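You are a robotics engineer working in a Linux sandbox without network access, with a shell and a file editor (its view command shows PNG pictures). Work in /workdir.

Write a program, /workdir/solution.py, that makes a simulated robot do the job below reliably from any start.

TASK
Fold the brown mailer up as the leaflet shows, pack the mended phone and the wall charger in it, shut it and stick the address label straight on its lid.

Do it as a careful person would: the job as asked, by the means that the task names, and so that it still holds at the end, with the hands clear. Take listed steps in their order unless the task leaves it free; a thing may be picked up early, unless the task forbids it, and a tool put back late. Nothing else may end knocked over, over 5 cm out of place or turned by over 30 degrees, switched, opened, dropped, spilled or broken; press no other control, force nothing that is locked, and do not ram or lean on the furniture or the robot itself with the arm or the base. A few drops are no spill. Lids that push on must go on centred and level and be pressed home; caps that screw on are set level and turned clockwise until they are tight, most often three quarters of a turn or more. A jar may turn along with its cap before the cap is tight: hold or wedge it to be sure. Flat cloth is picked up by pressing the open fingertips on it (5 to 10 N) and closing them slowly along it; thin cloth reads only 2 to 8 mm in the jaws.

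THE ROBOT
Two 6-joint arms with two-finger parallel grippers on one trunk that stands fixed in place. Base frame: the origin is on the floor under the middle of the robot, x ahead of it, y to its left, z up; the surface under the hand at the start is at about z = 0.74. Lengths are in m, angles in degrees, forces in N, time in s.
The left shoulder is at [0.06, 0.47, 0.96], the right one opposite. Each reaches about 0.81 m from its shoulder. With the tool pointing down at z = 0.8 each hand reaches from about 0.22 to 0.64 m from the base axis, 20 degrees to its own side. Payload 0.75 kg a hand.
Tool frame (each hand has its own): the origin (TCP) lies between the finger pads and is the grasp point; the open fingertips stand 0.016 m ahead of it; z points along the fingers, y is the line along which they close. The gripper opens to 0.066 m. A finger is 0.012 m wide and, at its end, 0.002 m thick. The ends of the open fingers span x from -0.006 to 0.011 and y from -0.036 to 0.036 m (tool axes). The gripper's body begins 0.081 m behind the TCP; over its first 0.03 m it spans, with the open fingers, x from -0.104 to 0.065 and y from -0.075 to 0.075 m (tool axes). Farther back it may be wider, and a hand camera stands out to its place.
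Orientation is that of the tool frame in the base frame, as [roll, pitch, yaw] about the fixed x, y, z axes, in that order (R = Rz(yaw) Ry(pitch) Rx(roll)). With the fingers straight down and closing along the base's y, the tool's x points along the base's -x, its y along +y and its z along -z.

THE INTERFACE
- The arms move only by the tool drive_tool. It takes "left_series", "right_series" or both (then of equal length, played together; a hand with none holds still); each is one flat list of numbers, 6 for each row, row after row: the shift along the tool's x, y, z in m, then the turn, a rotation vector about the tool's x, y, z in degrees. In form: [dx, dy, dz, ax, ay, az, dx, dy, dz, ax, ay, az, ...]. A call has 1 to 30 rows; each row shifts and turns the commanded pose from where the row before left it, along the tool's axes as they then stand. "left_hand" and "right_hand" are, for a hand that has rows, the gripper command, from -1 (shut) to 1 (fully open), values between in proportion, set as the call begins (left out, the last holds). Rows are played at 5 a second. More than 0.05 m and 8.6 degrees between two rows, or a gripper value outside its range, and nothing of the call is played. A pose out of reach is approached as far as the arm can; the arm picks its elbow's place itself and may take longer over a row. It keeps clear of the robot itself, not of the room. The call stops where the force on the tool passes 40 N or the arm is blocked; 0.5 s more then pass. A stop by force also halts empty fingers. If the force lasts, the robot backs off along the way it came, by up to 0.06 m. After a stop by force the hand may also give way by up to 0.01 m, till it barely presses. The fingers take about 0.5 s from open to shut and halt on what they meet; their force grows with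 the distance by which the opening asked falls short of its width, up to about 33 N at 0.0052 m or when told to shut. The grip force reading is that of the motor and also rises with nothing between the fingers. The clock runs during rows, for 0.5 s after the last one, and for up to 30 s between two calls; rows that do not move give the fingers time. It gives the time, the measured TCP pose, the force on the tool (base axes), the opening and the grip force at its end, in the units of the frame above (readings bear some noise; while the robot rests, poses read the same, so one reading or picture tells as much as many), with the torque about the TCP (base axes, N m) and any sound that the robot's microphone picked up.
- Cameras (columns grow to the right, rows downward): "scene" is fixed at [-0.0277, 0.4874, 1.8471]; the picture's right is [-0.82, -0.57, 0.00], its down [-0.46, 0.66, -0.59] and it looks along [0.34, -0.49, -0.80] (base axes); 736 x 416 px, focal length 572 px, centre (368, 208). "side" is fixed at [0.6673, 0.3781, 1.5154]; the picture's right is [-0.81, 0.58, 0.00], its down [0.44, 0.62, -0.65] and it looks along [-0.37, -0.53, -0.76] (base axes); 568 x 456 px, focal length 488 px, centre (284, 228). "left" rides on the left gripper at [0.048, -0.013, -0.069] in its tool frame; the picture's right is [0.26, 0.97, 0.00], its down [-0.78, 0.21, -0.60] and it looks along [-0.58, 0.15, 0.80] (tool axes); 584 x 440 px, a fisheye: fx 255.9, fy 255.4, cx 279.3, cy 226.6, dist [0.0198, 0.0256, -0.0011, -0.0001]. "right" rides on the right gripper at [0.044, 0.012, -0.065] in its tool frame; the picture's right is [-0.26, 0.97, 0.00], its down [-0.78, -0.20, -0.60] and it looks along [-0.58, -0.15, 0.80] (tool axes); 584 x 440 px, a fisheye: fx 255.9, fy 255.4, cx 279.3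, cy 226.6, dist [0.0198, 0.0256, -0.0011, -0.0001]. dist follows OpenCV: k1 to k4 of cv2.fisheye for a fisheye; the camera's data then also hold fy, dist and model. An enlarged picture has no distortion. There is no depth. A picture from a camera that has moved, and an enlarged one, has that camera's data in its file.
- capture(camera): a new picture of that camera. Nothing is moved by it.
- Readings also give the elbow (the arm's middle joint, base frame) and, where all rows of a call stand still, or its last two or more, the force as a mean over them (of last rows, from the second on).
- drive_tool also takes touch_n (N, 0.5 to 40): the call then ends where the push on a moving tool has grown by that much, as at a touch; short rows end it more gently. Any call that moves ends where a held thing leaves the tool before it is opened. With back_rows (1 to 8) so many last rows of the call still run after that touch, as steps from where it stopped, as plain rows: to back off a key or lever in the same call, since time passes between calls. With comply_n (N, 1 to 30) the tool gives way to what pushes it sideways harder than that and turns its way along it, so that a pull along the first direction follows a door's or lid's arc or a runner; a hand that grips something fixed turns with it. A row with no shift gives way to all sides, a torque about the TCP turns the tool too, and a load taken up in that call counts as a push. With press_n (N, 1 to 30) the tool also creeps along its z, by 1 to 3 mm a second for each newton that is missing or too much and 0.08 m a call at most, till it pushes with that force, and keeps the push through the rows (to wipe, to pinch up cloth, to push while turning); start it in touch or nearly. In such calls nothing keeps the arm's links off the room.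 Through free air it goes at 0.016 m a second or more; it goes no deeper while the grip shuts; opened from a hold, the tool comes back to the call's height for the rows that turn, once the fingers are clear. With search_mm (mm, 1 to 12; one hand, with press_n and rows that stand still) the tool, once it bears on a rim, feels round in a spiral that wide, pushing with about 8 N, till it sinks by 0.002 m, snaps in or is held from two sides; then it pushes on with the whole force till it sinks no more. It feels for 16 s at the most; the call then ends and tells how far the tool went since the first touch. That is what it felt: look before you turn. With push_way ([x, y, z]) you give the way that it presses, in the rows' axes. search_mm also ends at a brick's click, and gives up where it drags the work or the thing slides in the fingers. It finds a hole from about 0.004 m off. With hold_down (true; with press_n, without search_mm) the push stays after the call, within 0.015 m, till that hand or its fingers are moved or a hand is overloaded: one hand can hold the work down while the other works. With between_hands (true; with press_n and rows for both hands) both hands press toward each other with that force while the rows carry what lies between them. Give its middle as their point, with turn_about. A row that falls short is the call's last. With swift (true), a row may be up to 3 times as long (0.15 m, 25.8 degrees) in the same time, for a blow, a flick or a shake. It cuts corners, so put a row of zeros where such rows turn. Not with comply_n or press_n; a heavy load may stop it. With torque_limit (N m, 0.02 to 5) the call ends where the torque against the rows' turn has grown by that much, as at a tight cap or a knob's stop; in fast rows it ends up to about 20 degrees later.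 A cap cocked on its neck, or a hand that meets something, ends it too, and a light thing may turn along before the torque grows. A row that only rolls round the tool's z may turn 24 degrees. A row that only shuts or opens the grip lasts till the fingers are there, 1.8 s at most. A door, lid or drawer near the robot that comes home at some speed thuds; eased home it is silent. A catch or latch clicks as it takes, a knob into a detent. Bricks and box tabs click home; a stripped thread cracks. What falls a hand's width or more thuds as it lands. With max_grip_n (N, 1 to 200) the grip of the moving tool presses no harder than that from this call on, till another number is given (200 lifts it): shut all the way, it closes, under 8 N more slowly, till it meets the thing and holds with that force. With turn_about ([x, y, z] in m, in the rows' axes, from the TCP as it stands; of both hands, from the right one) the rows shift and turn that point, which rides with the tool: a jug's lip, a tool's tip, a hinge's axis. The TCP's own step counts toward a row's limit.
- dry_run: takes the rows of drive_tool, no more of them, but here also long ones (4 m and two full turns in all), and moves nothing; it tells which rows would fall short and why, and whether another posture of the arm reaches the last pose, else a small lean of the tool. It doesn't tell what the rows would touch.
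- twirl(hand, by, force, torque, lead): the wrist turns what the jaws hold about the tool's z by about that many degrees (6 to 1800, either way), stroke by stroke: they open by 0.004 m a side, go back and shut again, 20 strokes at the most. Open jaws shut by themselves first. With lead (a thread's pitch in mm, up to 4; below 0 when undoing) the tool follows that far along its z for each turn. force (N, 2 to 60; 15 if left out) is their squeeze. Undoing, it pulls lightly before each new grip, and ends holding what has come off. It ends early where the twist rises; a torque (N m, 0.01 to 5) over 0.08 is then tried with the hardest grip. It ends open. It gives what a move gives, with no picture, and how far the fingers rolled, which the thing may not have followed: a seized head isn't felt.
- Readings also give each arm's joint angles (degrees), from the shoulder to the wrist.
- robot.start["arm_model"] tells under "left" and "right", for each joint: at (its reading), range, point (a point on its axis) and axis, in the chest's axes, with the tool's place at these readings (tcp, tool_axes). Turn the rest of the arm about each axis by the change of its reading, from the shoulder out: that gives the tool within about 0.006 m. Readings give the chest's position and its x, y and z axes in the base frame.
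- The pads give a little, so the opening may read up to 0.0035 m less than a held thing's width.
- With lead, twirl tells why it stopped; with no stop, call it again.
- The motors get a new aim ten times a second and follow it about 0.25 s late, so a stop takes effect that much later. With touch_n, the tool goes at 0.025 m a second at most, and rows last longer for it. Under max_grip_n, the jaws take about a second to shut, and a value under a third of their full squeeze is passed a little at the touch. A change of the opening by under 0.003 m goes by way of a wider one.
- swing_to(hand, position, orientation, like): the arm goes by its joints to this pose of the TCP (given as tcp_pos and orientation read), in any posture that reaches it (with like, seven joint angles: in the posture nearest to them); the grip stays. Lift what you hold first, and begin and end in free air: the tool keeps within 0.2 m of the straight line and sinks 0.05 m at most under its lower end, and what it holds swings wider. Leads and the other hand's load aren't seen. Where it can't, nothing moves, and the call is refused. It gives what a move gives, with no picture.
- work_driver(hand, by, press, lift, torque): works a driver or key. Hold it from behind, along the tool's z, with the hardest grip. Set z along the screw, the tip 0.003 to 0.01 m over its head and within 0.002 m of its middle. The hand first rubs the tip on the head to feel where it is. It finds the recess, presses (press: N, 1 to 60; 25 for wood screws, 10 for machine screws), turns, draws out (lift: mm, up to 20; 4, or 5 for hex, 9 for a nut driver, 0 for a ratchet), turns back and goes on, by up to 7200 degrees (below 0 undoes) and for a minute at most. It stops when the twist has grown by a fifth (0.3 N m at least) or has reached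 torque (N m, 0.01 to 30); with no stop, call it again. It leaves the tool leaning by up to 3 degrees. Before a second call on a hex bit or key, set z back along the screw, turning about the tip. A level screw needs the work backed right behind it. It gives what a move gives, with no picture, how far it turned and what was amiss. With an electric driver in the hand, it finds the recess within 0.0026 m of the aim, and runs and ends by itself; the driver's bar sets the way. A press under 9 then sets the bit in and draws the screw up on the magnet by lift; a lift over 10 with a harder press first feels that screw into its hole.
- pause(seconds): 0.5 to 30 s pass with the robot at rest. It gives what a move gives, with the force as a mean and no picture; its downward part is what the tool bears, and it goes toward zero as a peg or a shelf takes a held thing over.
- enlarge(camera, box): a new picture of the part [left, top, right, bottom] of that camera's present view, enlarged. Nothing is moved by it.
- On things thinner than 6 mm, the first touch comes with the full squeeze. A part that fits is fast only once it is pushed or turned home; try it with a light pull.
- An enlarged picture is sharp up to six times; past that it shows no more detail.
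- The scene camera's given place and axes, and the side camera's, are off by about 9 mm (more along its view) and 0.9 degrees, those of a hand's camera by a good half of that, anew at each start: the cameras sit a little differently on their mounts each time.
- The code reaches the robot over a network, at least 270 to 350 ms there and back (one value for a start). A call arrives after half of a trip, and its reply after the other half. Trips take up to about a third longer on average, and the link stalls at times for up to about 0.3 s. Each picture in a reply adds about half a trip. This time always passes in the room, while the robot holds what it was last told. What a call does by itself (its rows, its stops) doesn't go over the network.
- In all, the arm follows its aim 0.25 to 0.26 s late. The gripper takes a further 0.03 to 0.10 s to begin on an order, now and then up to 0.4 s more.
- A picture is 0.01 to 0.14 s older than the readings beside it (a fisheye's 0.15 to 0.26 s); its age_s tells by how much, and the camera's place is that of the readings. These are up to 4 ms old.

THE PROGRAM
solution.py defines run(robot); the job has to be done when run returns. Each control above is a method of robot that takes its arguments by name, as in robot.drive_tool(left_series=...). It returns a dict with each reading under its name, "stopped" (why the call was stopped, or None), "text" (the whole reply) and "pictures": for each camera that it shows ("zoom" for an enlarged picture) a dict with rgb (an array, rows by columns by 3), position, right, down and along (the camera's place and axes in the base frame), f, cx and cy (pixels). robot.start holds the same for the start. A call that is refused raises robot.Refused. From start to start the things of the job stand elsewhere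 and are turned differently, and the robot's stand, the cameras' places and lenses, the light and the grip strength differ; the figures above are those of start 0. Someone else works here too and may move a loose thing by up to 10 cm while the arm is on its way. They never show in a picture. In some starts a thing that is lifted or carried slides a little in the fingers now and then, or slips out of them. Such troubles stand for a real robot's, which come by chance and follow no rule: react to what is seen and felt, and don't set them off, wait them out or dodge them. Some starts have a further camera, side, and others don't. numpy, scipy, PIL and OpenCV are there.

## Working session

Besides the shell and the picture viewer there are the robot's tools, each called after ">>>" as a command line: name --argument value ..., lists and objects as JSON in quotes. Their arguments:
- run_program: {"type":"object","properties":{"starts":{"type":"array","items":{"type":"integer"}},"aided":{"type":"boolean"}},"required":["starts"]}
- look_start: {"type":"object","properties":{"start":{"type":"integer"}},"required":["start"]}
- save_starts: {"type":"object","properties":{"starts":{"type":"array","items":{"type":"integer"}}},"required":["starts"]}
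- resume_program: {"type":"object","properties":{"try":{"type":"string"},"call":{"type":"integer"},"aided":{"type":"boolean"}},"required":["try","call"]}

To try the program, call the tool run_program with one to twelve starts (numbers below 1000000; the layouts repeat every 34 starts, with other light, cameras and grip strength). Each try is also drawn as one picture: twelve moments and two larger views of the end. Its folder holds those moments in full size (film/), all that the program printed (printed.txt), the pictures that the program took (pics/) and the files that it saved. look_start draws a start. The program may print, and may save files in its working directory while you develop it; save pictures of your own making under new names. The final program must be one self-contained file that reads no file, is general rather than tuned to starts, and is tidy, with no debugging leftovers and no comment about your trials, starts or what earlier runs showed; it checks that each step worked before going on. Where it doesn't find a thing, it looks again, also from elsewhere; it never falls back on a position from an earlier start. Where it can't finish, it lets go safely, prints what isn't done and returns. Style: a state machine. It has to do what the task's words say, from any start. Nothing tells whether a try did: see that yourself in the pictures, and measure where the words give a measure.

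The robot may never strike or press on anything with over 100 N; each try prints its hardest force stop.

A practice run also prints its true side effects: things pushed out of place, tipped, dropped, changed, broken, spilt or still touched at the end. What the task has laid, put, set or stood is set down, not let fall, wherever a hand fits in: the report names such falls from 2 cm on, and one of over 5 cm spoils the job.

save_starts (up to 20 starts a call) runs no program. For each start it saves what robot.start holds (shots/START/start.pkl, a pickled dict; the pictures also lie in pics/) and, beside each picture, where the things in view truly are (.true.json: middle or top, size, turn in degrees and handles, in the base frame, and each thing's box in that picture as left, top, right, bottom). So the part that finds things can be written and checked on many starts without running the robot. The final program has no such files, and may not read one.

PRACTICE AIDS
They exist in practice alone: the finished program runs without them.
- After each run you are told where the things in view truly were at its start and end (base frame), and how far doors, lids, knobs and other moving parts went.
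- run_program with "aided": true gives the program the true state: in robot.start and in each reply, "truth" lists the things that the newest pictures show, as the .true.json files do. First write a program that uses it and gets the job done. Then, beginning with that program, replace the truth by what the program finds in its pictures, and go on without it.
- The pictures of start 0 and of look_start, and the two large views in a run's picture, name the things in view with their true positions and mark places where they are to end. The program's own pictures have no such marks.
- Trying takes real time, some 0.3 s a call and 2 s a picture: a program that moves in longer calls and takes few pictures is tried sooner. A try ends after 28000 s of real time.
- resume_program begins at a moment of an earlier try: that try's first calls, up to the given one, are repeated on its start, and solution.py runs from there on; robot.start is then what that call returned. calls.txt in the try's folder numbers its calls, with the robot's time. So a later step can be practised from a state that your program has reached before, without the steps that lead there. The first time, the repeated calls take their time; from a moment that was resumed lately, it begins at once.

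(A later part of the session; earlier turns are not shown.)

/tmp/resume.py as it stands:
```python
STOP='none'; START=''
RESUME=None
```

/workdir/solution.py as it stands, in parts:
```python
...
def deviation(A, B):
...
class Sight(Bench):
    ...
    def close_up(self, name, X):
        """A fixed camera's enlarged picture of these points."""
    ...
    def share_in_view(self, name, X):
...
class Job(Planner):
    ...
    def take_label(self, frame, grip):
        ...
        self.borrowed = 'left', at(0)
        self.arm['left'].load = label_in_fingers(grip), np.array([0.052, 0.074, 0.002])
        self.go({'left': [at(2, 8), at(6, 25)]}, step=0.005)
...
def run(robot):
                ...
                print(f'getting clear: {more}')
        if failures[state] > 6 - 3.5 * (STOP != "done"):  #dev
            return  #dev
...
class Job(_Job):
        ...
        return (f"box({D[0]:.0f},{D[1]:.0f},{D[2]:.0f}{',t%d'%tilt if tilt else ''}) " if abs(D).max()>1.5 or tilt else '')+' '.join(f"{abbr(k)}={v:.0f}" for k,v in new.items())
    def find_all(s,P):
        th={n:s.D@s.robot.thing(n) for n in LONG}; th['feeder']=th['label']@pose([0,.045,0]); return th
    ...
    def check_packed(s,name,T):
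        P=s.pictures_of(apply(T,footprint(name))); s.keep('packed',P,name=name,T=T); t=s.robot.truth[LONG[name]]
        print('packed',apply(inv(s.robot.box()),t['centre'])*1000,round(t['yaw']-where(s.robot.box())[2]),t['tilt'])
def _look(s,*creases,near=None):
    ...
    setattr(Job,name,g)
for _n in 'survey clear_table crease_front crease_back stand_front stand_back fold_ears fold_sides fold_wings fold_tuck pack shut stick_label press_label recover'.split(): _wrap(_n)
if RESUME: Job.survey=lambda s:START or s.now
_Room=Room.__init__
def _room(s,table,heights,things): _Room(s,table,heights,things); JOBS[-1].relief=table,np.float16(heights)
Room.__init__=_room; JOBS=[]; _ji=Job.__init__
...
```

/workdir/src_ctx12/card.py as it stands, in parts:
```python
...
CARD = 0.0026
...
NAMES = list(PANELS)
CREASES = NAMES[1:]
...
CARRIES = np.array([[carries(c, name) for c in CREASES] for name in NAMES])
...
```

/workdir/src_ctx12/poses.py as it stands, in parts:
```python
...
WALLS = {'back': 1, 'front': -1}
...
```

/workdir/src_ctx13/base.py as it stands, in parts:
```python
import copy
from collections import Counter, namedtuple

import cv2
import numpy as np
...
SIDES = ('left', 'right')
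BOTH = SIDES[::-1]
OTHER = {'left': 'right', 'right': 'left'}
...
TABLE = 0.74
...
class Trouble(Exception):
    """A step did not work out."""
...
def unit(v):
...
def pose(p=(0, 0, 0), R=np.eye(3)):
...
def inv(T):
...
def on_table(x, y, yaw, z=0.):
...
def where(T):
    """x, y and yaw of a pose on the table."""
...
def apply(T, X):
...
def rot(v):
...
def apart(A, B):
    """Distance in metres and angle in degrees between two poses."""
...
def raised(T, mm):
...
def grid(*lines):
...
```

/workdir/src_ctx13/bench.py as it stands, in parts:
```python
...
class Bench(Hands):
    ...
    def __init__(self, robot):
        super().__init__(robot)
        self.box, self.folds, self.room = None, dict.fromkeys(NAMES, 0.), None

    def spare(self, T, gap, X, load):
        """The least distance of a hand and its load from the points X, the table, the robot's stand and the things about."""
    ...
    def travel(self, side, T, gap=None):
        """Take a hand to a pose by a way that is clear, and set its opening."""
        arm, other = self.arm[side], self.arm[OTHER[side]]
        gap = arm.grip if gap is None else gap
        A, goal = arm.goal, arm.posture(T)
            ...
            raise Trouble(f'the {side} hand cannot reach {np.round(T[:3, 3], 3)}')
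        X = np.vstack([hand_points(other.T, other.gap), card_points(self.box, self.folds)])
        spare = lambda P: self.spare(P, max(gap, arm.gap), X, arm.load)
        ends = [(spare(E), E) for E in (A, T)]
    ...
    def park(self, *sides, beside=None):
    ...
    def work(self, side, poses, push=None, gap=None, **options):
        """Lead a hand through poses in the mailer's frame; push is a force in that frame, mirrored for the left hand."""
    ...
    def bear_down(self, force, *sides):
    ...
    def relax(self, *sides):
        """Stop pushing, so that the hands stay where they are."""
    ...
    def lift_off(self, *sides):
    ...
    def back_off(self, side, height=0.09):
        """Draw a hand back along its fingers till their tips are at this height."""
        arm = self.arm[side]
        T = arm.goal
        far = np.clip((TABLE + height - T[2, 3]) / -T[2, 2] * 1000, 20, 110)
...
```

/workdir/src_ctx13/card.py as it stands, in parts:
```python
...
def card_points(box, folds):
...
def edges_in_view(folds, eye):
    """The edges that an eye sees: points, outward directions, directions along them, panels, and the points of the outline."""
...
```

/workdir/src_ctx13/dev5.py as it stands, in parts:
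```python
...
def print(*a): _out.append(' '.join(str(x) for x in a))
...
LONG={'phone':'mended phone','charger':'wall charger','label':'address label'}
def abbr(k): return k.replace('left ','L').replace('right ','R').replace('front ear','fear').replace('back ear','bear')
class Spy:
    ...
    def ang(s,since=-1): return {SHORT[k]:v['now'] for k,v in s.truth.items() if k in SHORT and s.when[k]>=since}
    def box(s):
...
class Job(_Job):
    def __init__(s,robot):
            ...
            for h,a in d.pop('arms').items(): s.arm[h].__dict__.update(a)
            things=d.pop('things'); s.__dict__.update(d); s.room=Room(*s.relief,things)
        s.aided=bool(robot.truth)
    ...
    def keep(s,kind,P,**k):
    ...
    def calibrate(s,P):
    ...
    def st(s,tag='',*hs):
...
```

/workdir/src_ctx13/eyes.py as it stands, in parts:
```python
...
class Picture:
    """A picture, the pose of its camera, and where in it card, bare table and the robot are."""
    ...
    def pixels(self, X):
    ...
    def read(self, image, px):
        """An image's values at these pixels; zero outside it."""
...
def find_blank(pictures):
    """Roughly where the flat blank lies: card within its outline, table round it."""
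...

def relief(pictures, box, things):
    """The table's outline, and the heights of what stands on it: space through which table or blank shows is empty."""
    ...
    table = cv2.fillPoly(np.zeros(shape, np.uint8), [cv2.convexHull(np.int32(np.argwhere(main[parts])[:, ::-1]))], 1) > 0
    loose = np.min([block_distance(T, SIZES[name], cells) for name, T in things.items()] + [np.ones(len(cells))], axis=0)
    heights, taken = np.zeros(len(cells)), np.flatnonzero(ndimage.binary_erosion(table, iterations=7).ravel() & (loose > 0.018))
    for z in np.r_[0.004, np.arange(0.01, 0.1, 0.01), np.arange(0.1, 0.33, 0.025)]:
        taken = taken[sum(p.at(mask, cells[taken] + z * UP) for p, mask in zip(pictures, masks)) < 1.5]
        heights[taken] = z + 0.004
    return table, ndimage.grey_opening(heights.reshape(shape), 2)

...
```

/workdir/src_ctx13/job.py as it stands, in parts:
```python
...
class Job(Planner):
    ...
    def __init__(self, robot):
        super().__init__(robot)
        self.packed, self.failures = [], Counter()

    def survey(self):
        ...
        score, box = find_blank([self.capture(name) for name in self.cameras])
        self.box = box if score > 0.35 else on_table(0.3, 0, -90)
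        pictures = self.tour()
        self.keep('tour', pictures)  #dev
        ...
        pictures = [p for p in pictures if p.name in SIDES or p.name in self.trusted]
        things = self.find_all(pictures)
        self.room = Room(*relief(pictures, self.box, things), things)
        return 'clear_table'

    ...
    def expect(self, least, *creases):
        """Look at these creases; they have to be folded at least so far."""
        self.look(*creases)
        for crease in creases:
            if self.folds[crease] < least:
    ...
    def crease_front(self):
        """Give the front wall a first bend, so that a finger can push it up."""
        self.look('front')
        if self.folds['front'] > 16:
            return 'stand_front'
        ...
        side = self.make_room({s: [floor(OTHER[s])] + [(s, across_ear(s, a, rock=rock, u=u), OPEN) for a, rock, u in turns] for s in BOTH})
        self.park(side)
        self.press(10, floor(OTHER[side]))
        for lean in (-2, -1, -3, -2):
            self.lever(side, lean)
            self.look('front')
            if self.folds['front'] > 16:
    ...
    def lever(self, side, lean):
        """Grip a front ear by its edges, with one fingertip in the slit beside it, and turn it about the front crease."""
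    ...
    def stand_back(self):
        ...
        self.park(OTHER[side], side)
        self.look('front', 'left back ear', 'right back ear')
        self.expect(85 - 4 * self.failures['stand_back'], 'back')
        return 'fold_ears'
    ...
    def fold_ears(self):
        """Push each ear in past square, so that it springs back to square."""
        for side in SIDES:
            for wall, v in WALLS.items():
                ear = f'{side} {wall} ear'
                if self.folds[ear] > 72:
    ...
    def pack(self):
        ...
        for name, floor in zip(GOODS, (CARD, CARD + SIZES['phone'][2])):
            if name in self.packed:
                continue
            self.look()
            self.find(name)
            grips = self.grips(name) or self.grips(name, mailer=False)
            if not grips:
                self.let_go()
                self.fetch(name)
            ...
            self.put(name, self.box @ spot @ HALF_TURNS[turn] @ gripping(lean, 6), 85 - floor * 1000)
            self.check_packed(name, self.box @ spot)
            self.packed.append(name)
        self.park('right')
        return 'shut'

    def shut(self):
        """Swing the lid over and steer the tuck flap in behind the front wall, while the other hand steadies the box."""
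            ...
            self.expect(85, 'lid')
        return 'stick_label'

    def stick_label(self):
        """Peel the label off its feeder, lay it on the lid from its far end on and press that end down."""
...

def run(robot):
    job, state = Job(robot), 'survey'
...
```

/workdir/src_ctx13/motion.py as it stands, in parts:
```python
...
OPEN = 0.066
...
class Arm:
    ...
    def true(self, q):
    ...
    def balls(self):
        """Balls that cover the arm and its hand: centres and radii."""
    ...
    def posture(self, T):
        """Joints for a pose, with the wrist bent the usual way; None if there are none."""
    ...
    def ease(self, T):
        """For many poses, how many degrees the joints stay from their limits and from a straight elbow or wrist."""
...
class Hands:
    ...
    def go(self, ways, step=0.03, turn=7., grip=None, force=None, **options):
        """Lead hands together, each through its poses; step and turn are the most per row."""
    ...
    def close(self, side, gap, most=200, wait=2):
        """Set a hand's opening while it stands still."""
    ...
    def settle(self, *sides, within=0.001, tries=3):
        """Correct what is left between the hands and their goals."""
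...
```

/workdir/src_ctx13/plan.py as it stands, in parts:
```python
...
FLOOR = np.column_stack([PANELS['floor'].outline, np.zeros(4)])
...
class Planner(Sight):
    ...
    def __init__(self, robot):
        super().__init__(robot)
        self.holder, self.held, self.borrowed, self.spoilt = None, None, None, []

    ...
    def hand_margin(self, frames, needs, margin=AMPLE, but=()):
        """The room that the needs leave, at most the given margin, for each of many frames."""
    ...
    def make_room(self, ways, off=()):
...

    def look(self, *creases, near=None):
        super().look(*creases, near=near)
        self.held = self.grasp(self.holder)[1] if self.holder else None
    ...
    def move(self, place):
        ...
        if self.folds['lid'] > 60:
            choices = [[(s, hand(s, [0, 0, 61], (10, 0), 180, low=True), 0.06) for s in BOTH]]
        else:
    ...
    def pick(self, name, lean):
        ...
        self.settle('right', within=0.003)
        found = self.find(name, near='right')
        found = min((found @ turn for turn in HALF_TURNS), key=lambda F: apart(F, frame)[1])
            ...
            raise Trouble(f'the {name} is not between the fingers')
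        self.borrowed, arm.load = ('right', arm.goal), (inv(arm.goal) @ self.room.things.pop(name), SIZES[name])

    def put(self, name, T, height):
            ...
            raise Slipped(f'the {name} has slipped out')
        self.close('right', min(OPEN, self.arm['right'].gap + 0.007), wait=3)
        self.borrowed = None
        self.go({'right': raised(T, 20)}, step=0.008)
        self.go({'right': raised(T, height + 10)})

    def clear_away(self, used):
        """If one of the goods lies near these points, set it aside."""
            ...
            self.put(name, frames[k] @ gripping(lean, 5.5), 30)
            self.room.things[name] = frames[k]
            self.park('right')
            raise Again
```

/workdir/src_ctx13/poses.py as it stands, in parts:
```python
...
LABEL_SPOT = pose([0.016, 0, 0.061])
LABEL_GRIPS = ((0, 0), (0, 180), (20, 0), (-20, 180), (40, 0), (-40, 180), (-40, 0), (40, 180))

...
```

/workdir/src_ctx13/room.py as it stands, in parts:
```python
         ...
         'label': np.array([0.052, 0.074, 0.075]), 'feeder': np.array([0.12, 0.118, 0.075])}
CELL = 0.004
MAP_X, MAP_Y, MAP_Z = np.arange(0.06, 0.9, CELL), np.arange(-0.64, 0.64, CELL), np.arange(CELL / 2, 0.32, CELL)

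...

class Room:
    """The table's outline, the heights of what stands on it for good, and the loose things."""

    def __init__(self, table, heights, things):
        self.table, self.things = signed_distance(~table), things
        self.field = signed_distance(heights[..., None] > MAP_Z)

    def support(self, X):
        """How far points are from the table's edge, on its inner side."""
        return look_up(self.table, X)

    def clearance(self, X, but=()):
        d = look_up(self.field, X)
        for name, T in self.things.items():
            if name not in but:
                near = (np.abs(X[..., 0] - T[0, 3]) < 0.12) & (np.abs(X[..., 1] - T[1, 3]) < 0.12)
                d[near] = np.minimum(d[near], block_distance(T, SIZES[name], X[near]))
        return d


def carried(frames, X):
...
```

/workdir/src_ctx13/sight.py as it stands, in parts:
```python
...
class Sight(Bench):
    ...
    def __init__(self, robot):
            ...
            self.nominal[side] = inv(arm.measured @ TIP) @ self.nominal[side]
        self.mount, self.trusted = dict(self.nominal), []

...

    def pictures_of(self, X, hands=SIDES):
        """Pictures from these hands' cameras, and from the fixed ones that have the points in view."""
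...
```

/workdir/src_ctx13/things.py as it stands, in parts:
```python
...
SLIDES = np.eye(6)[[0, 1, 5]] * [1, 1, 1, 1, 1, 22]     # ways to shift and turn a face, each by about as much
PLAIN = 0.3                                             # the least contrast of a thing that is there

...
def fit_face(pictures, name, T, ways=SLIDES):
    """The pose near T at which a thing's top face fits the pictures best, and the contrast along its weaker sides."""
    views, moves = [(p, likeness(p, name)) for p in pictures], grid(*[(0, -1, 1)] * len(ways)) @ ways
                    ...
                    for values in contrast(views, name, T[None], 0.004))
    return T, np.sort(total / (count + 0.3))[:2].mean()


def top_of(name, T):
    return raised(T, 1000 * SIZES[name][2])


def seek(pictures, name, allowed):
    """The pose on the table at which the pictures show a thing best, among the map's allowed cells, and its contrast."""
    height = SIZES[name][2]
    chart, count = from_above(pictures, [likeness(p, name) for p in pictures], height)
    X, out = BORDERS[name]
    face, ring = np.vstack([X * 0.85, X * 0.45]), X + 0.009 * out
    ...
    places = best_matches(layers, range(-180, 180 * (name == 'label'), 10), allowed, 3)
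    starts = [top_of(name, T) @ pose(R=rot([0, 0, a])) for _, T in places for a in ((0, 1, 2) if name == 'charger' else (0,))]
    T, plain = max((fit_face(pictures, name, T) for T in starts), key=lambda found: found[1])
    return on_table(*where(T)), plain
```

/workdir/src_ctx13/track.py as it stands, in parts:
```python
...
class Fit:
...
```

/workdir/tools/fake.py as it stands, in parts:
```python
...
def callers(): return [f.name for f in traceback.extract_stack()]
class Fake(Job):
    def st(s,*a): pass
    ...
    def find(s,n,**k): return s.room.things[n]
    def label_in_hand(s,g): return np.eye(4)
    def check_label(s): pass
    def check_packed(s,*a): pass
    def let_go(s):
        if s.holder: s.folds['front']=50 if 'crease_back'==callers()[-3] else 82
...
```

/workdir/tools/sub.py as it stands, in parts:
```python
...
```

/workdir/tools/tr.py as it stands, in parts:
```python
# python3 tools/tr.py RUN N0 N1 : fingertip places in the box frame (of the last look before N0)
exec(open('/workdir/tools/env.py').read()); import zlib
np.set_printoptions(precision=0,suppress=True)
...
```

```bash
cd /workdir; cat > /tmp/e1.py <<'EOF'
exec(open('/workdir/tools/sub.py').read())
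# ---- things
sub('things',"return T, np.sort(total / (count + 0.3))[:2].mean()","return T, np.sort(total / (count + 0.3)) @ [0.35, 0.35, 0.15, 0.15]")
sub('things',"and the contrast along its weaker sides.","and its contrast, for which the weaker sides count most.")
cut('things','def top_of','def seek','''def top_of(name, T):
    return raised(T, 1000 * SIZES[name][2])


def top_points(name, T, share=1.):
    return apply(top_of(name, T), share * BORDERS[name][0])


''')
cut('things','def seek',"    chart, count",'''def seek(pictures, name, allowed, floor=0.):
    """The pose at which the pictures show a thing's top face best, among the map's allowed cells, and its contrast."""
    height = SIZES[name][2] + floor
''')
cut('things',"    starts = [top_of","    return on_table(*where(T)), plain",'''    turns = (0, 60, 120) if name == 'charger' else (0,)
    starts = [on_table(*where(T) + [0, 0, turn], height) for _, T in places for turn in turns]
''')
sub('things',"    return on_table(*where(T)), plain","    return plainest(fit_face(pictures, name, T) for T in starts)")
sub('things',"def seek(","def plainest(finds):\n    return max(finds, key=lambda found: found[1])\n\n\ndef seek(")
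sub('things',"PLAIN = 0.3 ","DROOP = np.array([[0, 0, 0.6, 22, 0, 0]])                # a held label's turn about its near end\nPLAIN = 0.3 ")
# ---- room
cut('room','    def __init__(self, table, heights, things):','    def support','''    def __init__(self, table, heights, things):
        self.table, self.things = signed_distance(~table), {}
        for name, T in things.items():
            self.note(name, T)
        cells = grid(MAP_X, MAP_Y, [TABLE])
        loose = np.min([block_distance(T, SIZES[name], cells) for name, T in self.things.items()], axis=0) < 0.018
        heights = ndimage.grey_opening(np.where(loose.reshape(table.shape), 0, heights), 2)
        self.field, self.open = signed_distance(heights[..., None] > MAP_Z), table & (heights < LOW)

    def note(self, name, T):
        """Keep the place of a loose thing; the feeder stands under its label."""
        T = self.things[name] = on_table(*where(T))
        if name == 'label':
            self.things['feeder'] = T @ pose([0, 0.045, 0])
        return T

''')
sub('room',"CELL = 0.004\n","LOW = 0.07      # the map shows no more than this where only the phone or the charger lies\nCELL = 0.004\n")
# ---- relief
sub('eyes',"def relief(pictures, box, things):","def relief(pictures, box):")
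cut('eyes',"    loose = np.min([block_distance","    for z in np.r_[0.004","    heights, taken = np.zeros(len(cells)), np.flatnonzero(ndimage.binary_erosion(table, iterations=7))\n")
sub('eyes',"return table, ndimage.grey_opening(heights.reshape(shape), 2)","return table, heights.reshape(shape)")
# ---- bench
sub('bench',"        self.box, self.folds, self.room = None, dict.fromkeys(NAMES, 0.), None\n","        self.box, self.folds, self.room, self.holder = on_table(0.3, 0, -90), dict.fromkeys(NAMES, 0.), None, None\n\n    def obstacles(self, side):\n        other = self.arm[OTHER[side]]\n        return np.vstack([hand_points(other.T, other.gap), card_points(self.box, self.folds)])\n")
sub('bench',"        arm, other = self.arm[side], self.arm[OTHER[side]]\n        gap =","        arm = self.arm[side]\n        gap =")
sub('bench',"        X = np.vstack([hand_points(other.T, other.gap), card_points(self.box, self.folds)])\n        spare","        X = self.obstacles(side)\n        spare")
sub('plan',"self.holder, self.held, self.borrowed, self.spoilt = None, None, None, []","self.held, self.borrowed, self.spoilt = None, None, []")
sub('plan',"    def look(self, *creases, near=None):\n        super().look(*creases, near=near)","    def look(self, *creases, **options):\n        super().look(*creases, **options)")
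sub('plan',"found = self.find(name, near='right')","found = self.find(name)")
sub('plan',"self.borrowed, arm.load = ('right', arm.goal), (inv(arm.goal) @ self.room.things.pop(name), SIZES[name])","self.borrowed, arm.load = (name, arm.goal), (inv(arm.goal) @ self.room.things.pop(name), SIZES[name])")
sub('plan',"0.06) for s in BOTH]]","0.06) for s in BOTH if not self.arm[s].load]]")
# ---- sight
cut('sight',"    def pictures_of(self","]\n" ,"    def pictures_of(self, X):\n        \"\"\"Pictures from the hands' cameras, and from the fixed ones that have the points in view.\"\"\"\n        return [self.capture(side) for side in SIDES")
open('/workdir/src/sight.py','a').write('''
    def peek(self, place, shown):
        """One more picture, if a hand is free: from where its camera sees most of the points that shown gives for an eye."""
        frame, views = on_table(*place[:2], -90), []
        for side, arm in self.arm.items():
            if side == self.holder or arm.force.any() or arm.load or arm.T[2, 3] < TABLE + 0.02:
                continue
            for T in (frame @ hand(side, *view) for view in VIEWS):
                if arm.ease(T[None])[0] > 3 and self.spare(T, arm.gap, self.obstacles(side), None) > 0.03:
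                    blind = Picture(self.cameras[side], T @ self.mount[side], self.arm[OTHER[side]].balls())
                    X = shown(blind.T[:3, 3])
                    C = apply(inv(blind.T), X)
                    worth = blind.read(blind.free, blind.pixels(X)) @ (C[:, 2].clip(0) ** 2 / np.linalg.norm(C, axis=1) ** 3)
                    views.append((worth * self.chance.uniform(0.75, 1), side, T))
        if not views:
            return []
        _, side, T = max(views, key=lambda view: view[0])
        home = self.arm[side].goal
        self.travel(side, T)
        picture = self.capture(side)
        self.travel(side, home)
        return [picture]

    def look(self, *creases, near=None, closely=False):
        """Find the mailer's place and folds anew. The named creases may have any angle; closely: they have to be seen well."""
        pictures = self.pictures_of(card_points(self.box, self.folds))
        fit = track(pictures, self.box, self.folds, creases, near)
        for crease in ('floor',) + creases * closely:
            def shown(eye):
                X, _, _, panels, _ = edges_in_view(self.folds, apply(inv(self.box), eye))
                return apply(self.box, X[CARRIES[panels, NAMES.index(crease)]])
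            if fit.borne_out(crease) < 0.4:
                print('  peek', crease, round(fit.borne_out(crease), 2))  #dev
                pictures += self.peek(where(self.box), shown)
                fit = track(pictures, self.box, self.folds, creases, near)
        self.looked(pictures, fit, creases, near)  #dev
        if fit.borne_out() < 0.3:
            raise Trouble('the mailer is not seen plainly')
        self.box, self.folds = fit.box, {name: a * (abs(a) > 3.5) for name, a in fit.folds.items()}
        self.folds.update({name: 90 for name in locked(self.folds) if name not in WALLS})
        self.notice(pictures)

    def notice(self, pictures):
        """Where bare table shows in place of a loose thing, seek that round about."""
        for name, last in list(self.room.things.items()):
            if name in TOPS and any(p.at(p.table, top_points(name, last, 0.6)).mean() > 0.6 for p in pictures):
                T, plain = seek(pictures, name, self.room.open & within(last, 0.15))
                print('  notice', name, where(T) * [1e3, 1e3, 1], round(plain, 2))  #dev
                if plain > PLAIN:
                    self.room.note(name, T)

    def search(self, name, pictures, allowed, places, found=(None, -1)):
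        """Seek a thing in the pictures, and look at these places from above till it is plain."""
        for place in [None, *places]:
            if place is not None:
                pictures += self.peek(place, lambda eye: top_points('label', on_table(*place[:2], 0, -0.05), 2))
            found = plainest([found, seek(pictures, name, allowed)])
            self.found(name, pictures, *found)  #dev
            if found[1] > PLAIN:
                return found[0]
        raise Trouble(f'the {name} is not found')

    def find(self, name):
        """The pose of a loose thing on the table, seen anew."""
        last = self.room.things[name]
        pictures = self.pictures_of(top_points(name, last))
        T, plain = fit_face(pictures, name, top_of(name, last))
        self.found(name, pictures, T, plain)  #dev
        if plain < 1.5 * PLAIN:
            round_about = where(last) + [(0, 0, 0), (0, 0.07, 0), (0, -0.07, 0), (-0.07, 0, 0)]
            T = self.search(name, pictures, self.room.open & within(last, 0.2), round_about, (T, plain))
        return self.room.note(name, T)
''')
sub('sight',"self.mount, self.trusted = dict(self.nominal), []","self.mount, self.trusted, self.chance = dict(self.nominal), [], np.random.default_rng(0)")
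# ---- job
sub('job',"self.packed, self.failures = [], Counter()","self.packed, self.label_grip, self.labelled, self.failures = [], None, False, Counter()")
sub('job',"        self.box = box if score > 0.35 else on_table(0.3, 0, -90)\n","        if score > 0.35:\n            self.box = box\n")
cut('job',"        things = self.find_all(pictures)","        return 'clear_table'",'''        table, heights = relief(pictures, self.box)
        places = grid((0.3, 0.4), (-0.3, 0.3, 0))
        self.room = Room(table, heights, {name: self.search(name, pictures, table & ((heights < LOW) | (name == 'label')), places) for name in TOPS})
''')
sub('job',"        self.look(*creases)\n        for crease in creases:","        self.look(*creases, closely=True)\n        for crease in creases:")
sub('job',"            self.lever(side, lean)\n            self.look('front')","            self.lever(side, lean)\n            self.look('front', closely=True)")
sub('job',"        self.look('front', 'left back ear', 'right back ear')\n","        self.look('front')\n")
sub('job','''square."""
        for side in SIDES:
            for wall, v''','''square."""
        self.look(*(f'{side} {wall} ear' for side in SIDES for wall in WALLS))
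        for side in SIDES:
            for wall, v''')
sub('job',"        self.park(side)\n        self.look('lid', 'tuck')","        self.park(side)\n        self.look('lid', 'tuck', closely=True)")
cut('job',"            if name in self.packed:","            grips = self.grips(name) or",'''            if name in self.packed:
                continue
            self.look()
            if apart(self.room.things[name], self.box)[0] < 0.12 and self.lies_in_box(name, floor):
                continue
            self.find(name)
''')
cut('job',"            self.check_packed(name","        self.park('right')\n        return 'shut'",'''            if not self.lies_in_box(name, floor):
                raise Trouble(f'the {name} is not in the box')
''')
sub('job',"    def shut(self):",'''    def lies_in_box(self, name, floor):
        """Whether a thing is seen in the box, on its floor or at this height; it then counts as packed."""
        cells = apply(inv(self.box), grid(MAP_X, MAP_Y, [TABLE]))
        allowed = (np.abs(cells[:, :2]) < [0.06, 0.036]).all(1).reshape(len(MAP_X), -1)
        pictures = self.pictures_of(apply(self.box, FLOOR))
        for again in (False, True):
            if again:
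                pictures += self.peek(where(self.box), lambda eye: apply(self.box, FLOOR / 2) * (unit(eye - self.box[:3, 3])[2] > 0.85))
            T, plain = plainest(seek(pictures, name, allowed, height) for height in {CARD, floor})
            self.found(name, pictures, T, plain, 'packed')  #dev
            if plain > 0.6 * PLAIN:
                self.packed.append(name)
                self.room.things.pop(name)
                return True
        return False

    def shut(self):''')
sub('job',"        return 'stick_label'\n","        return 'press_label' if self.labelled else 'take_label'\n")
cut('job',"    def stick_label(self):","def run(robot):",'''    def labelling(self, grip):
        """What the hands need at the lid, with the label in this grip."""
        return ([('right', T, 0.034) for T in (WATCHING, on_label(), dabbing(-30), dabbing(30))]
                + [('left', laying(grip, *p), 0.008) for p in ((43, 30), (25,), (8,), (8, 0, 22))])

    def take_label(self):
        """Pinch the label's free end and peel it off its feeder."""
        arm = self.arm['left']
        if arm.load:
            return 'lay_label'
        self.look('lid')
        if self.folds['lid'] < 80:
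            return 'shut'
        frame = top_of('label', self.find('label'))
        taking = lambda grip: [('left', pinching_label(*grip, back, up), 0.024) for back, up in ((0, 0), (26, 0), (20, 60))]
        margins = {grip: self.hand_margin([frame], taking(grip), but=['label'])[0] for grip in LABEL_GRIPS}
        least = min(0.004, max(margins.values()))
        grip = self.label_grip = self.make_room({grip: self.labelling(grip) for grip, margin in margins.items() if margin >= least})
        at = lambda back, up=0: frame @ pinching_label(*grip, back, up)
        self.travel('left', at(32, 35), 0.024)
        self.settle('left', within=0.002)
        before, frame = frame, top_of('label', self.find('label'))
        if np.divide(apart(before, frame), (0.015, 10)).max() > 1:
            raise Trouble('the label has been moved')
        self.go({'left': at(24)})
        self.settle('left')
        self.go({'left': at(0)}, step=0.008)
        self.settle('left')
        self.close('left', 0, wait=4)
        self.st('pinched', 'left')  #dev
        arm.load = label_in_fingers(grip), np.array([*TOPS['label'], 0.002])
        self.go({'left': [at(2, 8), at(6, 25)]}, step=0.005, sliding=True)
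        self.go({'left': at(20, 70)}, step=0.01, sliding=True)
        self.park('left')
        pictures = self.pictures_of(apply(frame, BORDERS['label'][0]))
        if self.label_in_hand(pictures)[1] < fit_face(pictures, 'label', frame)[1] > PLAIN:
            self.close('left', 0.024)
            raise Trouble('the label has stayed on its feeder')
        self.found('label', pictures, *fit_face(pictures, 'label', frame), 'feeder')  #dev
        self.room.things.pop('label')
        return 'lay_label'

    def label_in_hand(self, pictures):
        """How far the label lies, along its face, from where the fingers should hold it; and its contrast."""
        due = self.arm['left'].T @ label_in_fingers(self.label_grip)
        T, plain = fit_face(pictures, 'label', due, np.vstack([SLIDES, DROOP]))
        self.found('label', pictures, T, plain, 'inhand', due)  #dev
        x, y, yaw = where(inv(due) @ T)
        return pose([x, y, 0], rot([0, 0, np.radians(yaw)])), plain

    def lay_label(self):
        """Lay the label on the lid from its far end on, and press that end down before letting go."""
        grip = self.label_grip
        if self.labelled:
            return 'press_label'
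        self.look()
        self.make_room({grip: self.labelling(grip)})
        self.travel('right', self.box @ WATCHING, 0)
        self.reach('left', laying(grip, 43, 30), 0)
        self.work('left', [laying(grip, 43, 10)], step=0.01, sliding=True)
        self.settle('left')
        off, plain = self.label_in_hand(self.pictures_of(apply(self.box @ LABEL_SPOT, BORDERS['label'][0])))
        if plain < 0.6 * PLAIN:
            raise Trouble('the label is not seen in the fingers')
        askew = np.divide(apart(off, np.eye(4)), (0.004, 3)).max() > 1
        fix = label_in_fingers(grip) @ inv(label_in_fingers(grip) @ off) if askew else np.eye(4)
        at = lambda *args: laying(grip, *args) @ fix
        self.work('left', [at(43, 8)], step=0.005, turn=3, sliding=True)
        self.settle('left')
        self.st('over')  #dev
        self.labelled, self.arm['left'].load = True, None
        self.work('left', [at(a) for a in (43, 35, 27, 20, 14)] + [at(8, 0, -1)], step=0.005, sliding=True)
        self.work('right', [on_label(z=19), on_label(z=5)])
        self.work('right', [on_label(z=-1)], step=0.003)
        self.bear_down(5, 'right')
        self.close('left', 0.008)
        self.work('left', [at(8, 0, 20)], step=0.004, sliding=True)
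        self.work('left', [at(8, 50, 30)], sliding=True)
        self.park('left')
        self.lift_off('right')
        return 'press_label'

    def press_label(self):
        """Press the label on all over, from its far end to its near end, and see that all is as it should be."""
        self.reach('right', dabbing(30, 20), 0.034)
        for v, gap in ((30, 0.034), (10, 0.034), (-10, 0.034), (-30, 0.034), (-30, 0), (-5, 0)):
            self.work('right', [dabbing(v, 10)], (0, 0, 0), gap)
            self.work('right', [dabbing(v, 3), dabbing(v, -1)], step=0.004)
            self.bear_down(5, 'right')
            self.work('right', [dabbing(v, 10)], (0, 0, 0), step=0.006)
        self.park(*BOTH)
        self.look('lid', closely=True)
        if self.folds['lid'] < 80:
            return 'shut'
        due = self.box @ LABEL_SPOT
        pictures = self.pictures_of(apply(due, BORDERS['label'][0]))
        T, plain = fit_face(pictures, 'label', due)
        self.found('label', pictures, T, plain, 'stuck', due)  #dev
        if plain < PLAIN:
            raise Trouble('the label is not seen on the lid')
        if apart(T, due)[1] > 6:
            print(f'The label sits {apart(T, due)[1]:.0f} degrees askew.')
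        return 'done'

    def recover(self):
        """Put back what the right hand carries, get both hands clear of the work and see how it stands."""
        self.holder = None
        self.relax(*SIDES)
        self.put_back()
        for side, arm in self.arm.items():
            if arm.squeeze > 3 and not arm.load:
                self.close(side, min(OPEN, arm.gap + (0.02 if arm.gap > 0.0008 else 0.008)))
            if arm.T[2, 3] < TABLE + 0.14:
                self.back_off(side)
        if self.room:
            with suppress(Trouble):
                self.look(*CREASES)
        self.park(*SIDES)
        if self.room:
            self.look(*CREASES)


''')
sub('plan',"        self.close('right', min(OPEN, self.arm['right'].gap + 0.007), wait=3)\n        self.borrowed = None\n","        self.room.note(name, T @ self.arm['right'].load[0])\n        self.close('right', min(OPEN, self.arm['right'].gap + 0.007), wait=3)\n        self.borrowed = None\n")
sub('plan',"            self.room.things[name] = frames[k]\n","")
sub('plan',"    def clear_away(self, used):",'''    def put_back(self):
        """Return a carried thing to where it was taken from; if it has slipped out, expect it under the hand."""
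        arm = self.arm['right']
        if self.borrowed:
            name, T = self.borrowed
            if abs(arm.gap - SIZES[name][1]) < 0.007:
                self.put(name, T, 30)
            else:
                self.room.note(name, arm.T @ arm.load[0])
                self.borrowed = arm.load = None

    def clear_away(self, used):''')
sub('base',"import cv2","from contextlib import suppress\n\nimport cv2".replace("from contextlib import suppress\n\n",""))
sub('base',"from collections import Counter, namedtuple\n","from collections import Counter, namedtuple\nfrom contextlib import suppress\n")
sub('poses',"LABEL_GRIPS =","WATCHING = LABEL_SPOT @ hand('right', [55, 50, 75], (35, 25), 180)\nLABEL_GRIPS =")
EOF
python3 /tmp/e1.py; tail -25 src/things.py; sed -n 105,112p src/sight.py
```

```text
    return raised(T, 1000 * SIZES[name][2])


def top_points(name, T, share=1.):
    return apply(top_of(name, T), share * BORDERS[name][0])


def plainest(finds):
    return max(finds, key=lambda found: found[1])


def seek(pictures, name, allowed, floor=0.):
    """The pose at which the pictures show a thing's top face best, among the map's allowed cells, and its contrast."""
    height = SIZES[name][2] + floor
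    chart, count = from_above(pictures, [likeness(p, name) for p in pictures], height)
    X, out = BORDERS[name]
    face, ring = np.vstack([X * 0.85, X * 0.45]), X + 0.009 * out
    layers = [(chart, face, 1 / len(face)), (chart + 0.4 * (count < 0.5), ring, -1 / len(ring))]
    if name == 'label':
        feeder = grid((-0.044, -0.036, 0.036, 0.044), np.arange(0, 0.08, 0.008), [0])
        layers.append((from_above(pictures, [likeness(p, 'phone') for p in pictures], height)[0], feeder, 0.4 / len(feeder)))
    places = best_matches(layers, range(-180, 180 * (name == 'label'), 10), allowed, 3)
    turns = (0, 60, 120) if name == 'charger' else (0,)
    starts = [on_table(*where(T) + [0, 0, turn], height) for _, T in places for turn in turns]
    return plainest(fit_face(pictures, name, T) for T in starts)
        return min(sound[side] for side in SIDES)

    def pictures_of(self, X):
        """Pictures from the hands' cameras, and from the fixed ones that have the points in view."""
        return [self.capture(side) for side in SIDES]

    def peek(self, place, shown):
        """One more picture, if a hand is free: from where its camera sees most of the points that shown gives for an eye."""
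```

```bash
cd /workdir; cat > /tmp/e2.py <<'EOF'
exec(open('/workdir/tools/sub.py').read())
sub('sight',"        return [self.capture(side) for side in SIDES]\n","        return [self.capture(side) for side in SIDES] + [self.close_up(c, X) for c in self.trusted if self.share_in_view(c, X) > 0.25]\n")
sub('job',"if apart(self.room.things[name], self.box)[0] < 0.12 and self.lies_in_box(name, floor):","if self.failures['pack'] and apart(self.room.things[name], self.box)[0] < 0.12 and self.lies_in_box(name, floor):")
cut('job',"    def take_label(self):","        frame = top_of('label', self.find('label'))",'''    def take_label(self):
        """Take the label into the left hand."""
        if not self.arm['left'].load:
            self.look('lid')
            if self.folds['lid'] < 80:
                return 'shut'
            self.peel_label()
        self.park('left')
        frame = top_of('label', self.room.things['label'])
        pictures = self.pictures_of(apply(frame, BORDERS['label'][0]))
        self.found('label', pictures, *fit_face(pictures, 'label', frame), 'feeder')  #dev
        if fit_face(pictures, 'label', frame)[1] > max(PLAIN, self.label_in_hand(pictures)[1]):
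            self.close('left', 0.024)
            raise Trouble('the label has stayed on its feeder')
        self.room.things.pop('label')
        return 'lay_label'

    def peel_label(self):
        """Pinch the label's free end and draw it up off its feeder."""
''')
sub('job',"        arm.load = label_in_fingers(grip)","        self.arm['left'].load = label_in_fingers(grip)")
cut('job',"        self.park('left')\n        pictures = self.pictures_of(apply(frame, BORDERS['label'][0]))\n        if self.label_in_hand","\n    def label_in_hand","")
cut('job',"def run(robot):","        if failures[state] > 6 - 3.5",'''def run(robot):
    job, state = Job(robot), 'survey'
    failures = job.failures
    while state != 'done':
        failures[state] += 0.001
        try:
            state, job.spoilt = getattr(job, state)(), []
        except Again:
            failures[state] += 1
        except (Trouble, robot.Refused) as trouble:
            print(f'{state}: {trouble}')
            failures[state] += 0.4 if isinstance(trouble, Slipped) else 1
            job.spoilt.append(where(job.box))
            for _ in range(3):
                try:
                    job.recover()
                    break
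                except (Trouble, robot.Refused) as more:
                    print(f'getting clear: {more}')
''')
sub('job',"        failures[state] += 0.001\n","")
# dev
cut('dev5',"    def find_all(s,P):","print('packed'","")
s=open('/workdir/src/dev5.py').read(); s=s[:s.index("print('packed'")]
s+='''    def looked(s,P,fit,creases,near):
        s.keep('look',P,creases=creases,near=near,fit=(fit.box,fit.folds)); r=s.robot; b=fit.borne_out(); o=''
        mv=where(inv(s.box)@fit.box)*[1e3,1e3,1]
        if np.abs(mv/[4,4,2]).max()>1: o+=f' mv({mv[0]:.0f},{mv[1]:.0f},{mv[2]:.0f})'
        o+=''.join(f" {abbr(k)}>{v:.0f}"+(f'/{fit.borne_out(k):.1f}' if k in creases and len(creases)<9 else '') for k,v in fit.folds.items() if abs(v-s.folds[k])>6 or k in creases and len(creases)<9)
        if s.aided:
            d=where(inv(s.D@r.box())@fit.box)*[1e3,1e3,1]; bad={abbr(k):(round(fit.folds[k]),round(v)) for k,v in r.ang(P[0].n).items() if abs(fit.folds[k]-v)>(13 if k.split()[-1] in('top','inner') else 7)}
            if np.abs(d/[3,3,1.3]).max()>1: o+=f' OFF({d[0]:.0f},{d[1]:.0f},{d[2]:.1f})'
            if bad: o+=f' BAD{bad}'
        if o or b<.5: print(f'  #{r.n} look{len(r.looks)-1} b{b:.2f}'+o)
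    def found(s,name,P,T,plain,kind='find',due=None):
        s.keep(kind,P,name=name,T=T,due=due); o=''
        if due is not None: d=deviation(due,T); o+=f' due{np.r_[d[:3]*1000,np.degrees(d[3:])]}'
        if s.aided and LONG[name] in s.robot.truth:
            t=s.robot.truth[LONG[name]]; d=apply(inv(T)@s.D,t['centre'])*1000; o+=f" err({d[0]:.0f},{d[1]:.0f},{d[2]:.0f},{(t['yaw']-where(inv(s.D)@T)[2]+90)%180-90:.1f})"
            if kind in('stuck','packed'): o+=f" inbox{apply(inv(s.robot.box()),t['centre'])*1000} {t['yaw']-where(s.robot.box())[2]:.1f} t{t['tilt']}"
        print(f'  #{s.robot.n} {kind}{len(s.robot.looks)-1} {name} {where(T)*[1e3,1e3,1]} c{plain:.2f}'+o)
'''
open('/workdir/src/dev5.py','w').write(s)
open('/workdir/src/eyes5.py','w').write('')
sub('run5','shut stick_label press_label','shut take_label lay_label press_label')
sub('run5',"JOBS[-1].relief=table,np.float16(heights)","JOBS[-1].relief=table,np.float16(heights),copy.deepcopy(things)")
sub('dev5',"s.room=Room(*s.relief,things)","s.room=Room(*s.relief); s.room.things=things")
EOF
python3 /tmp/e2.py; grep -n "stick_label\|find_all\|check_packed\|check_label" src/*.py tools/fake.py; cat tools/rooms.py; sh mk.sh eyes none; python3 -m pyflakes solution.py | head -20
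```

```text
src/run5.py:9:for _n in 'survey clear_table crease_front crease_back stand_front stand_back fold_ears fold_sides fold_wings fold_tuck pack shut stick_label press_label recover'.split(): _wrap(_n)
src/truth5.py:1:    def find_all(s,P):
src/truth5.py:11:    def check_label(s):
src/truth5.py:14:    def check_packed(s,name,T):
tools/fake.py:17:    def check_label(s): pass
tools/fake.py:18:    def check_packed(s,*a): pass
tools/fake.py:39:                m={'stand':np.maximum(C[:,0]-.179,C[:,2]-.86).min(),'obst':s.room.clearance(P,['label']*('take_label' in c or 'stick_label' in c)+([s.cur] if 'pick' in c else [])+list(GOODS)*('fetch' in c)).min(),
EASELS=pickle.load(open('/workdir/tools/easels.pkl','rb'))
def approx(k):
    class R: start=start(k)
    g=Planner(R); T=things(k); m=T['brown mailer']; g.box=on_table(*m['centre'][:2],m['yaw'])
    e,tab=EASELS[k]; h=np.zeros(e.shape,np.uint8); cv2.fillPoly(h,[cv2.convexHull(np.argwhere(e)[:,::-1].astype(np.int32))],1)
    H=np.minimum(.3,ndimage.distance_transform_edt(h)*.004*3.5)
    f=lambda n:on_table(*T[n]['centre'][:2],T[n]['yaw'])
    th={'phone':f('mended phone'),'charger':f('wall charger'),'label':f('address label'),'feeder':f('address label')@pose([0,.045,0])}
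    H[(MAP_X[:,None]>.42)&(MAP_X[:,None]<.6)&(MAP_Y>th['feeder'][1,3]+.09)]=.1
    g.room=Room(tab>0,H,th); return gTraceback (most recent call last):
  File "/tmp/e2.py", line 48, in <module>
    cut('dev5',"    def find_all(s,P):","print('packed'","")
    ~~~^^^^^^^^^^^^^^^^^^^^^^^^^^^^^^^^^^^^^^^^^^^^^^^^^^^^^
  File "<string>", line 4, in cut
ValueError: substring not found
cat: eyes5.py: No such file or directory
python3.13: No module named pyflakes
```

```bash
cd /workdir; python3 - <<'EOF'
s=open('/tmp/e2.py').read()
i=s.index("s+='''    def looked"); 
s="exec(open('/workdir/tools/sub.py').read())\ns=''\n"+s[i:]
s=s.replace("open('/workdir/src/dev5.py','w').write(s)\nopen('/workdir/src/eyes5.py','w').write('')","open('/workdir/src/eyes5.py','w').write(s)")
exec(s)
f=open('/workdir/tools/fake.py').read()
f=f.replace("""    def label_in_hand(s,g): return np.eye(4)
    def check_label(s): pass
    def check_packed(s,*a): pass
""","""    def label_in_hand(s,g): return np.eye(4),1
    def pictures_of(s,X): return []
    def found(s,*a): pass
    def lies_in_box(s,n,f): s.packed.append(n); s.room.things.pop(n); return True
""").replace("'take_label' in c or 'stick_label' in c","'take_label' in c").replace("class Fake(Job):","def fit_face(P,n,T): return T,.9\nclass Fake(Job):")
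open('/workdir/tools/fake.py','w').write(f)
EOF
sh mk.sh eyes none; export OMP_NUM_THREADS=1; (HM=.003 python3 tools/fake.py 12 0 3 9 & HM=.003 python3 tools/fake.py 25 20 24 30; wait)
```

```text
12 793s cpu45 ['right-85/16', 'r12/-2', 'r10/14'] {}
25 883s cpu49 ['aside charger', 'fetch phone', 'aside phone', 'aside charger', 'right-65/10', 'r10/14'] {}
20 793s cpu30 ['right-90/16', 'aside phone', 'r14/-2', 'r10/14'] {}
0 785s cpu47 ['right-90/16', 'aside phone', 'r14/-2', 'r10/14'] {}
24 844s cpu31 ['aside phone', 'fetch charger', 'aside charger', 'left-90/16', 'r10/14'] {}
3 835s cpu41 ['left-105/6', 'aside phone'] {}
30 802s cpu44 ['left-105/6', 'r42/-5', 'fetch phone'] {}
9 845s cpu42 ['aside phone', 'aside charger', 'right-65/12', 'r10/14'] {}
```

```bash
cd /workdir; cat > /tmp/c1.py <<'EOF'
exec(open('/workdir/tools/env.py').read())
np.set_printoptions(precision=1)
LONG={'phone':'mended phone','charger':'wall charger','label':'address label'}
ims=[]
for k in sorted(TOURS)[int(sys.argv[1])::2]:
    t0=time.time(); g,P=load_tour(TOURS[k],True); sc,g.box=find_blank(P); n=g.calibrate(P); t1=time.time()
    g0,_=cal(k); th=things(k)
    q={s:g0.arm[s].posture(g0.box@hand(s,[60,0,10],(20,0))) for s in SIDES}
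    d=[deviation(inv(g0.box)@g0.arm[s].true(q[s]),inv(g.box)@g.arm[s].true(q[s]))*np.repeat([1000,57.3],3) for s in SIDES]
    P=[p for p in P if p.name in SIDES or p.name in g.trusted]; table,H=relief(P,g.box); t2=time.time(); m=th['brown mailer']; D=g.box@inv(on_table(*m['centre'][:2],m['yaw'])); o=[]; found={}
    for name in TOPS:
        T,c=seek(P,name,table&((H<LOW)|(name=='label'))); t=th[LONG[name]]; found[name]=T
        e=apply(inv(T)@D,t['centre'])*1000; i,j=np.rint((T[:2,3]-[MAP_X[0],MAP_Y[0]])/CELL).astype(int)
        o.append(f"{name} c{c:.2f} e({e[0]:.0f},{e[1]:.0f},{(t['yaw']-where(inv(D)@T)[2]+90)%180-90:.0f}) h{H[i-2:i+3,j-2:j+3].max()*1000:.0f}")
    print(k,f'{sc:.2f}',n,g.trusted,*d,*o,f'{t1-t0:.0f} {t2-t1:.0f} {time.time()-t2:.0f}',flush=True)
    im=np.dstack([np.minimum(H/.15,1)*255,(H>0)*120,table*120]); ims.append(tag(im[::-1,::-1],k))
np.save(f'/tmp/c1_{sys.argv[1]}.npy',np.array(ims))
EOF
export OMP_NUM_THREADS=1; (python3 /tmp/c1.py 0 & python3 /tmp/c1.py 1; wait); python3 -c "
exec(open('/workdir/tools/env.py').read()); sheet([*np.load('/tmp/c1_0.npy'),*np.load('/tmp/c1_1.npy')],4,320)"
```

```text
3 0.66 11 ['scene'] [-0.2 -0.1 -0.1 -0.1  0.1 -0. ] [ 0.1  0.1 -0.  -0.  -0.  -0. ] phone c0.58 e(-0,0,1) h34 charger c0.55 e(11,1,0) h34 label c0.64 e(-3,-2,1) h94 12 7 7
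1 0.53 11 ['scene'] [ 0.2  0.1 -0.2  0.   0.  -0. ] [ 0.1  0.   0.1 -0.  -0.   0. ] phone c0.60 e(1,-0,1) h54 charger c0.60 e(-9,0,1) h24 label c0.69 e(-1,0,-1) h129 13 7 6
9 0.69 11 ['scene'] [-0.1 -0.1 -0.3 -0.   0.  -0. ] [ 0.1 -0.  -0.1  0.   0.   0. ] phone c0.70 e(1,-2,0) h64 charger c0.61 e(-8,-2,-1) h34 label c0.70 e(-0,2,-0) h329 11 4 6
7 0.81 11 ['scene'] [ 0.3  0.1 -1.7  0.1  0.1  0.1] [ 0.1 -0.   0.1 -0.   0.   0. ] phone c0.62 e(3,1,-0) h329 charger c0.53 e(6,1,0) h34 label c0.77 e(-3,-1,-0) h154 10 4 7
13 0.70 11 ['scene'] [ 0.1  0.  -0.   0.  -0.   0. ] [ 0.   0.   0.1 -0.   0.   0. ] phone c0.66 e(0,-2,0) h44 charger c0.51 e(-7,-2,0) h34 label c0.69 e(-0,2,-0) h329 10 3 6
12 0.73 11 ['scene'] [-0.1 -0.  -0.3 -0.1  0.   0. ] [ 0.2  0.1  0.3 -0.1  0.   0. ] phone c0.66 e(2,-1,1) h34 charger c0.56 e(9,1,0) h34 label c0.55 e(-1,1,-0) h329 9 3 5
21 0.62 11 ['scene'] [-0.  -0.1 -0.  -0.   0.  -0. ] [ 0.  -0.1  0.  -0.1  0.   0. ] phone c0.61 e(1,-1,0) h44 charger c0.47 e(-6,-2,1) h34 label c0.72 e(-1,0,0) h104 9 3 6
15 0.77 11 ['scene'] [-0.1  0.1 -0.1  0.   0.  -0. ] [ 0.  -0.  -0.2 -0.1  0.1  0. ] phone c0.65 e(1,1,-1) h44 charger c0.53 e(9,1,2) h34 label c0.70 e(-2,-1,0) h129 10 4 7
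```

View /workdir/view/a.png

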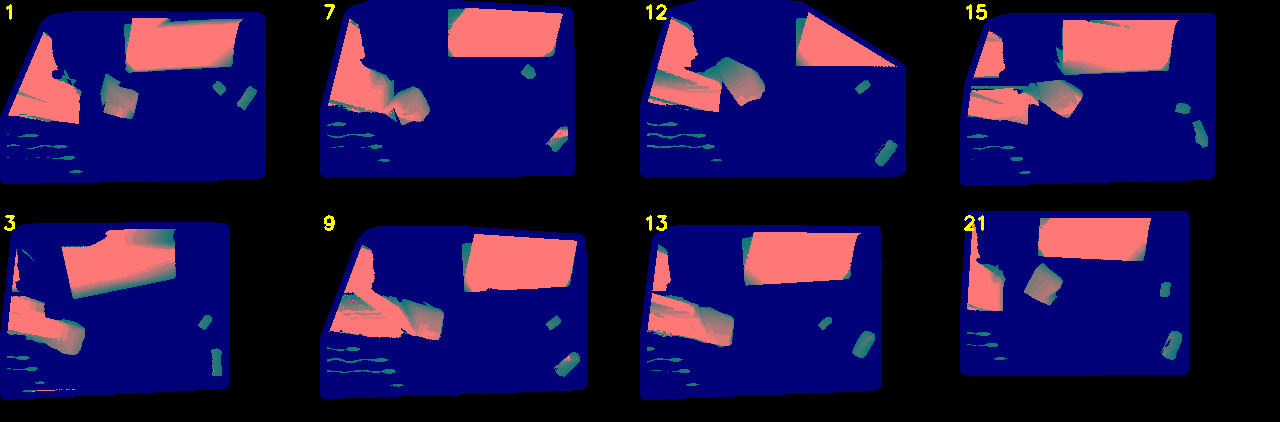

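```bash
cd /workdir; cat > /tmp/e3.py <<'EOF'
exec(open('/workdir/tools/sub.py').read())
sub('room',"LOW = 0.07      # the map shows no more than this where only the phone or the charger lies\n","")
sub('room',"table & (heights < LOW)","open_cells(table, heights)")
sub('room',"class Room:",'''def open_cells(table, heights):
    """The table without what is both tall and broad."""
    return table & ~ndimage.binary_opening(heights > 0.07, iterations=7)


class Room:''')
cut('job',"        places = grid((0.3, 0.4)","        return 'clear_table'",'''        allowed = {name: table if name == 'label' else open_cells(table, heights) for name in TOPS}
        things = {name: self.search(name, pictures, allowed[name], grid((0.3, 0.4), (-0.3, 0.3, 0))) for name in TOPS}
        self.room = Room(table, heights, things)
''')
sub('sight',"seek(pictures, name, self.room.open & within(last, 0.15))","seek(pictures, name, self.room.around(name, 0.15))")
sub('sight',"self.room.open & within(last, 0.2)","self.room.around(name, 0.2)")
sub('room',"    def support(self, X):",'''    def around(self, name, distance):
        """The cells near a loose thing's last place at which it may be now."""
        return within(self.things[name], distance) & (self.open | (name == 'label'))

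    def support(self, X):''')
EOF
python3 /tmp/e3.py; sh mk.sh eyes none
```

```text
(no output)
```

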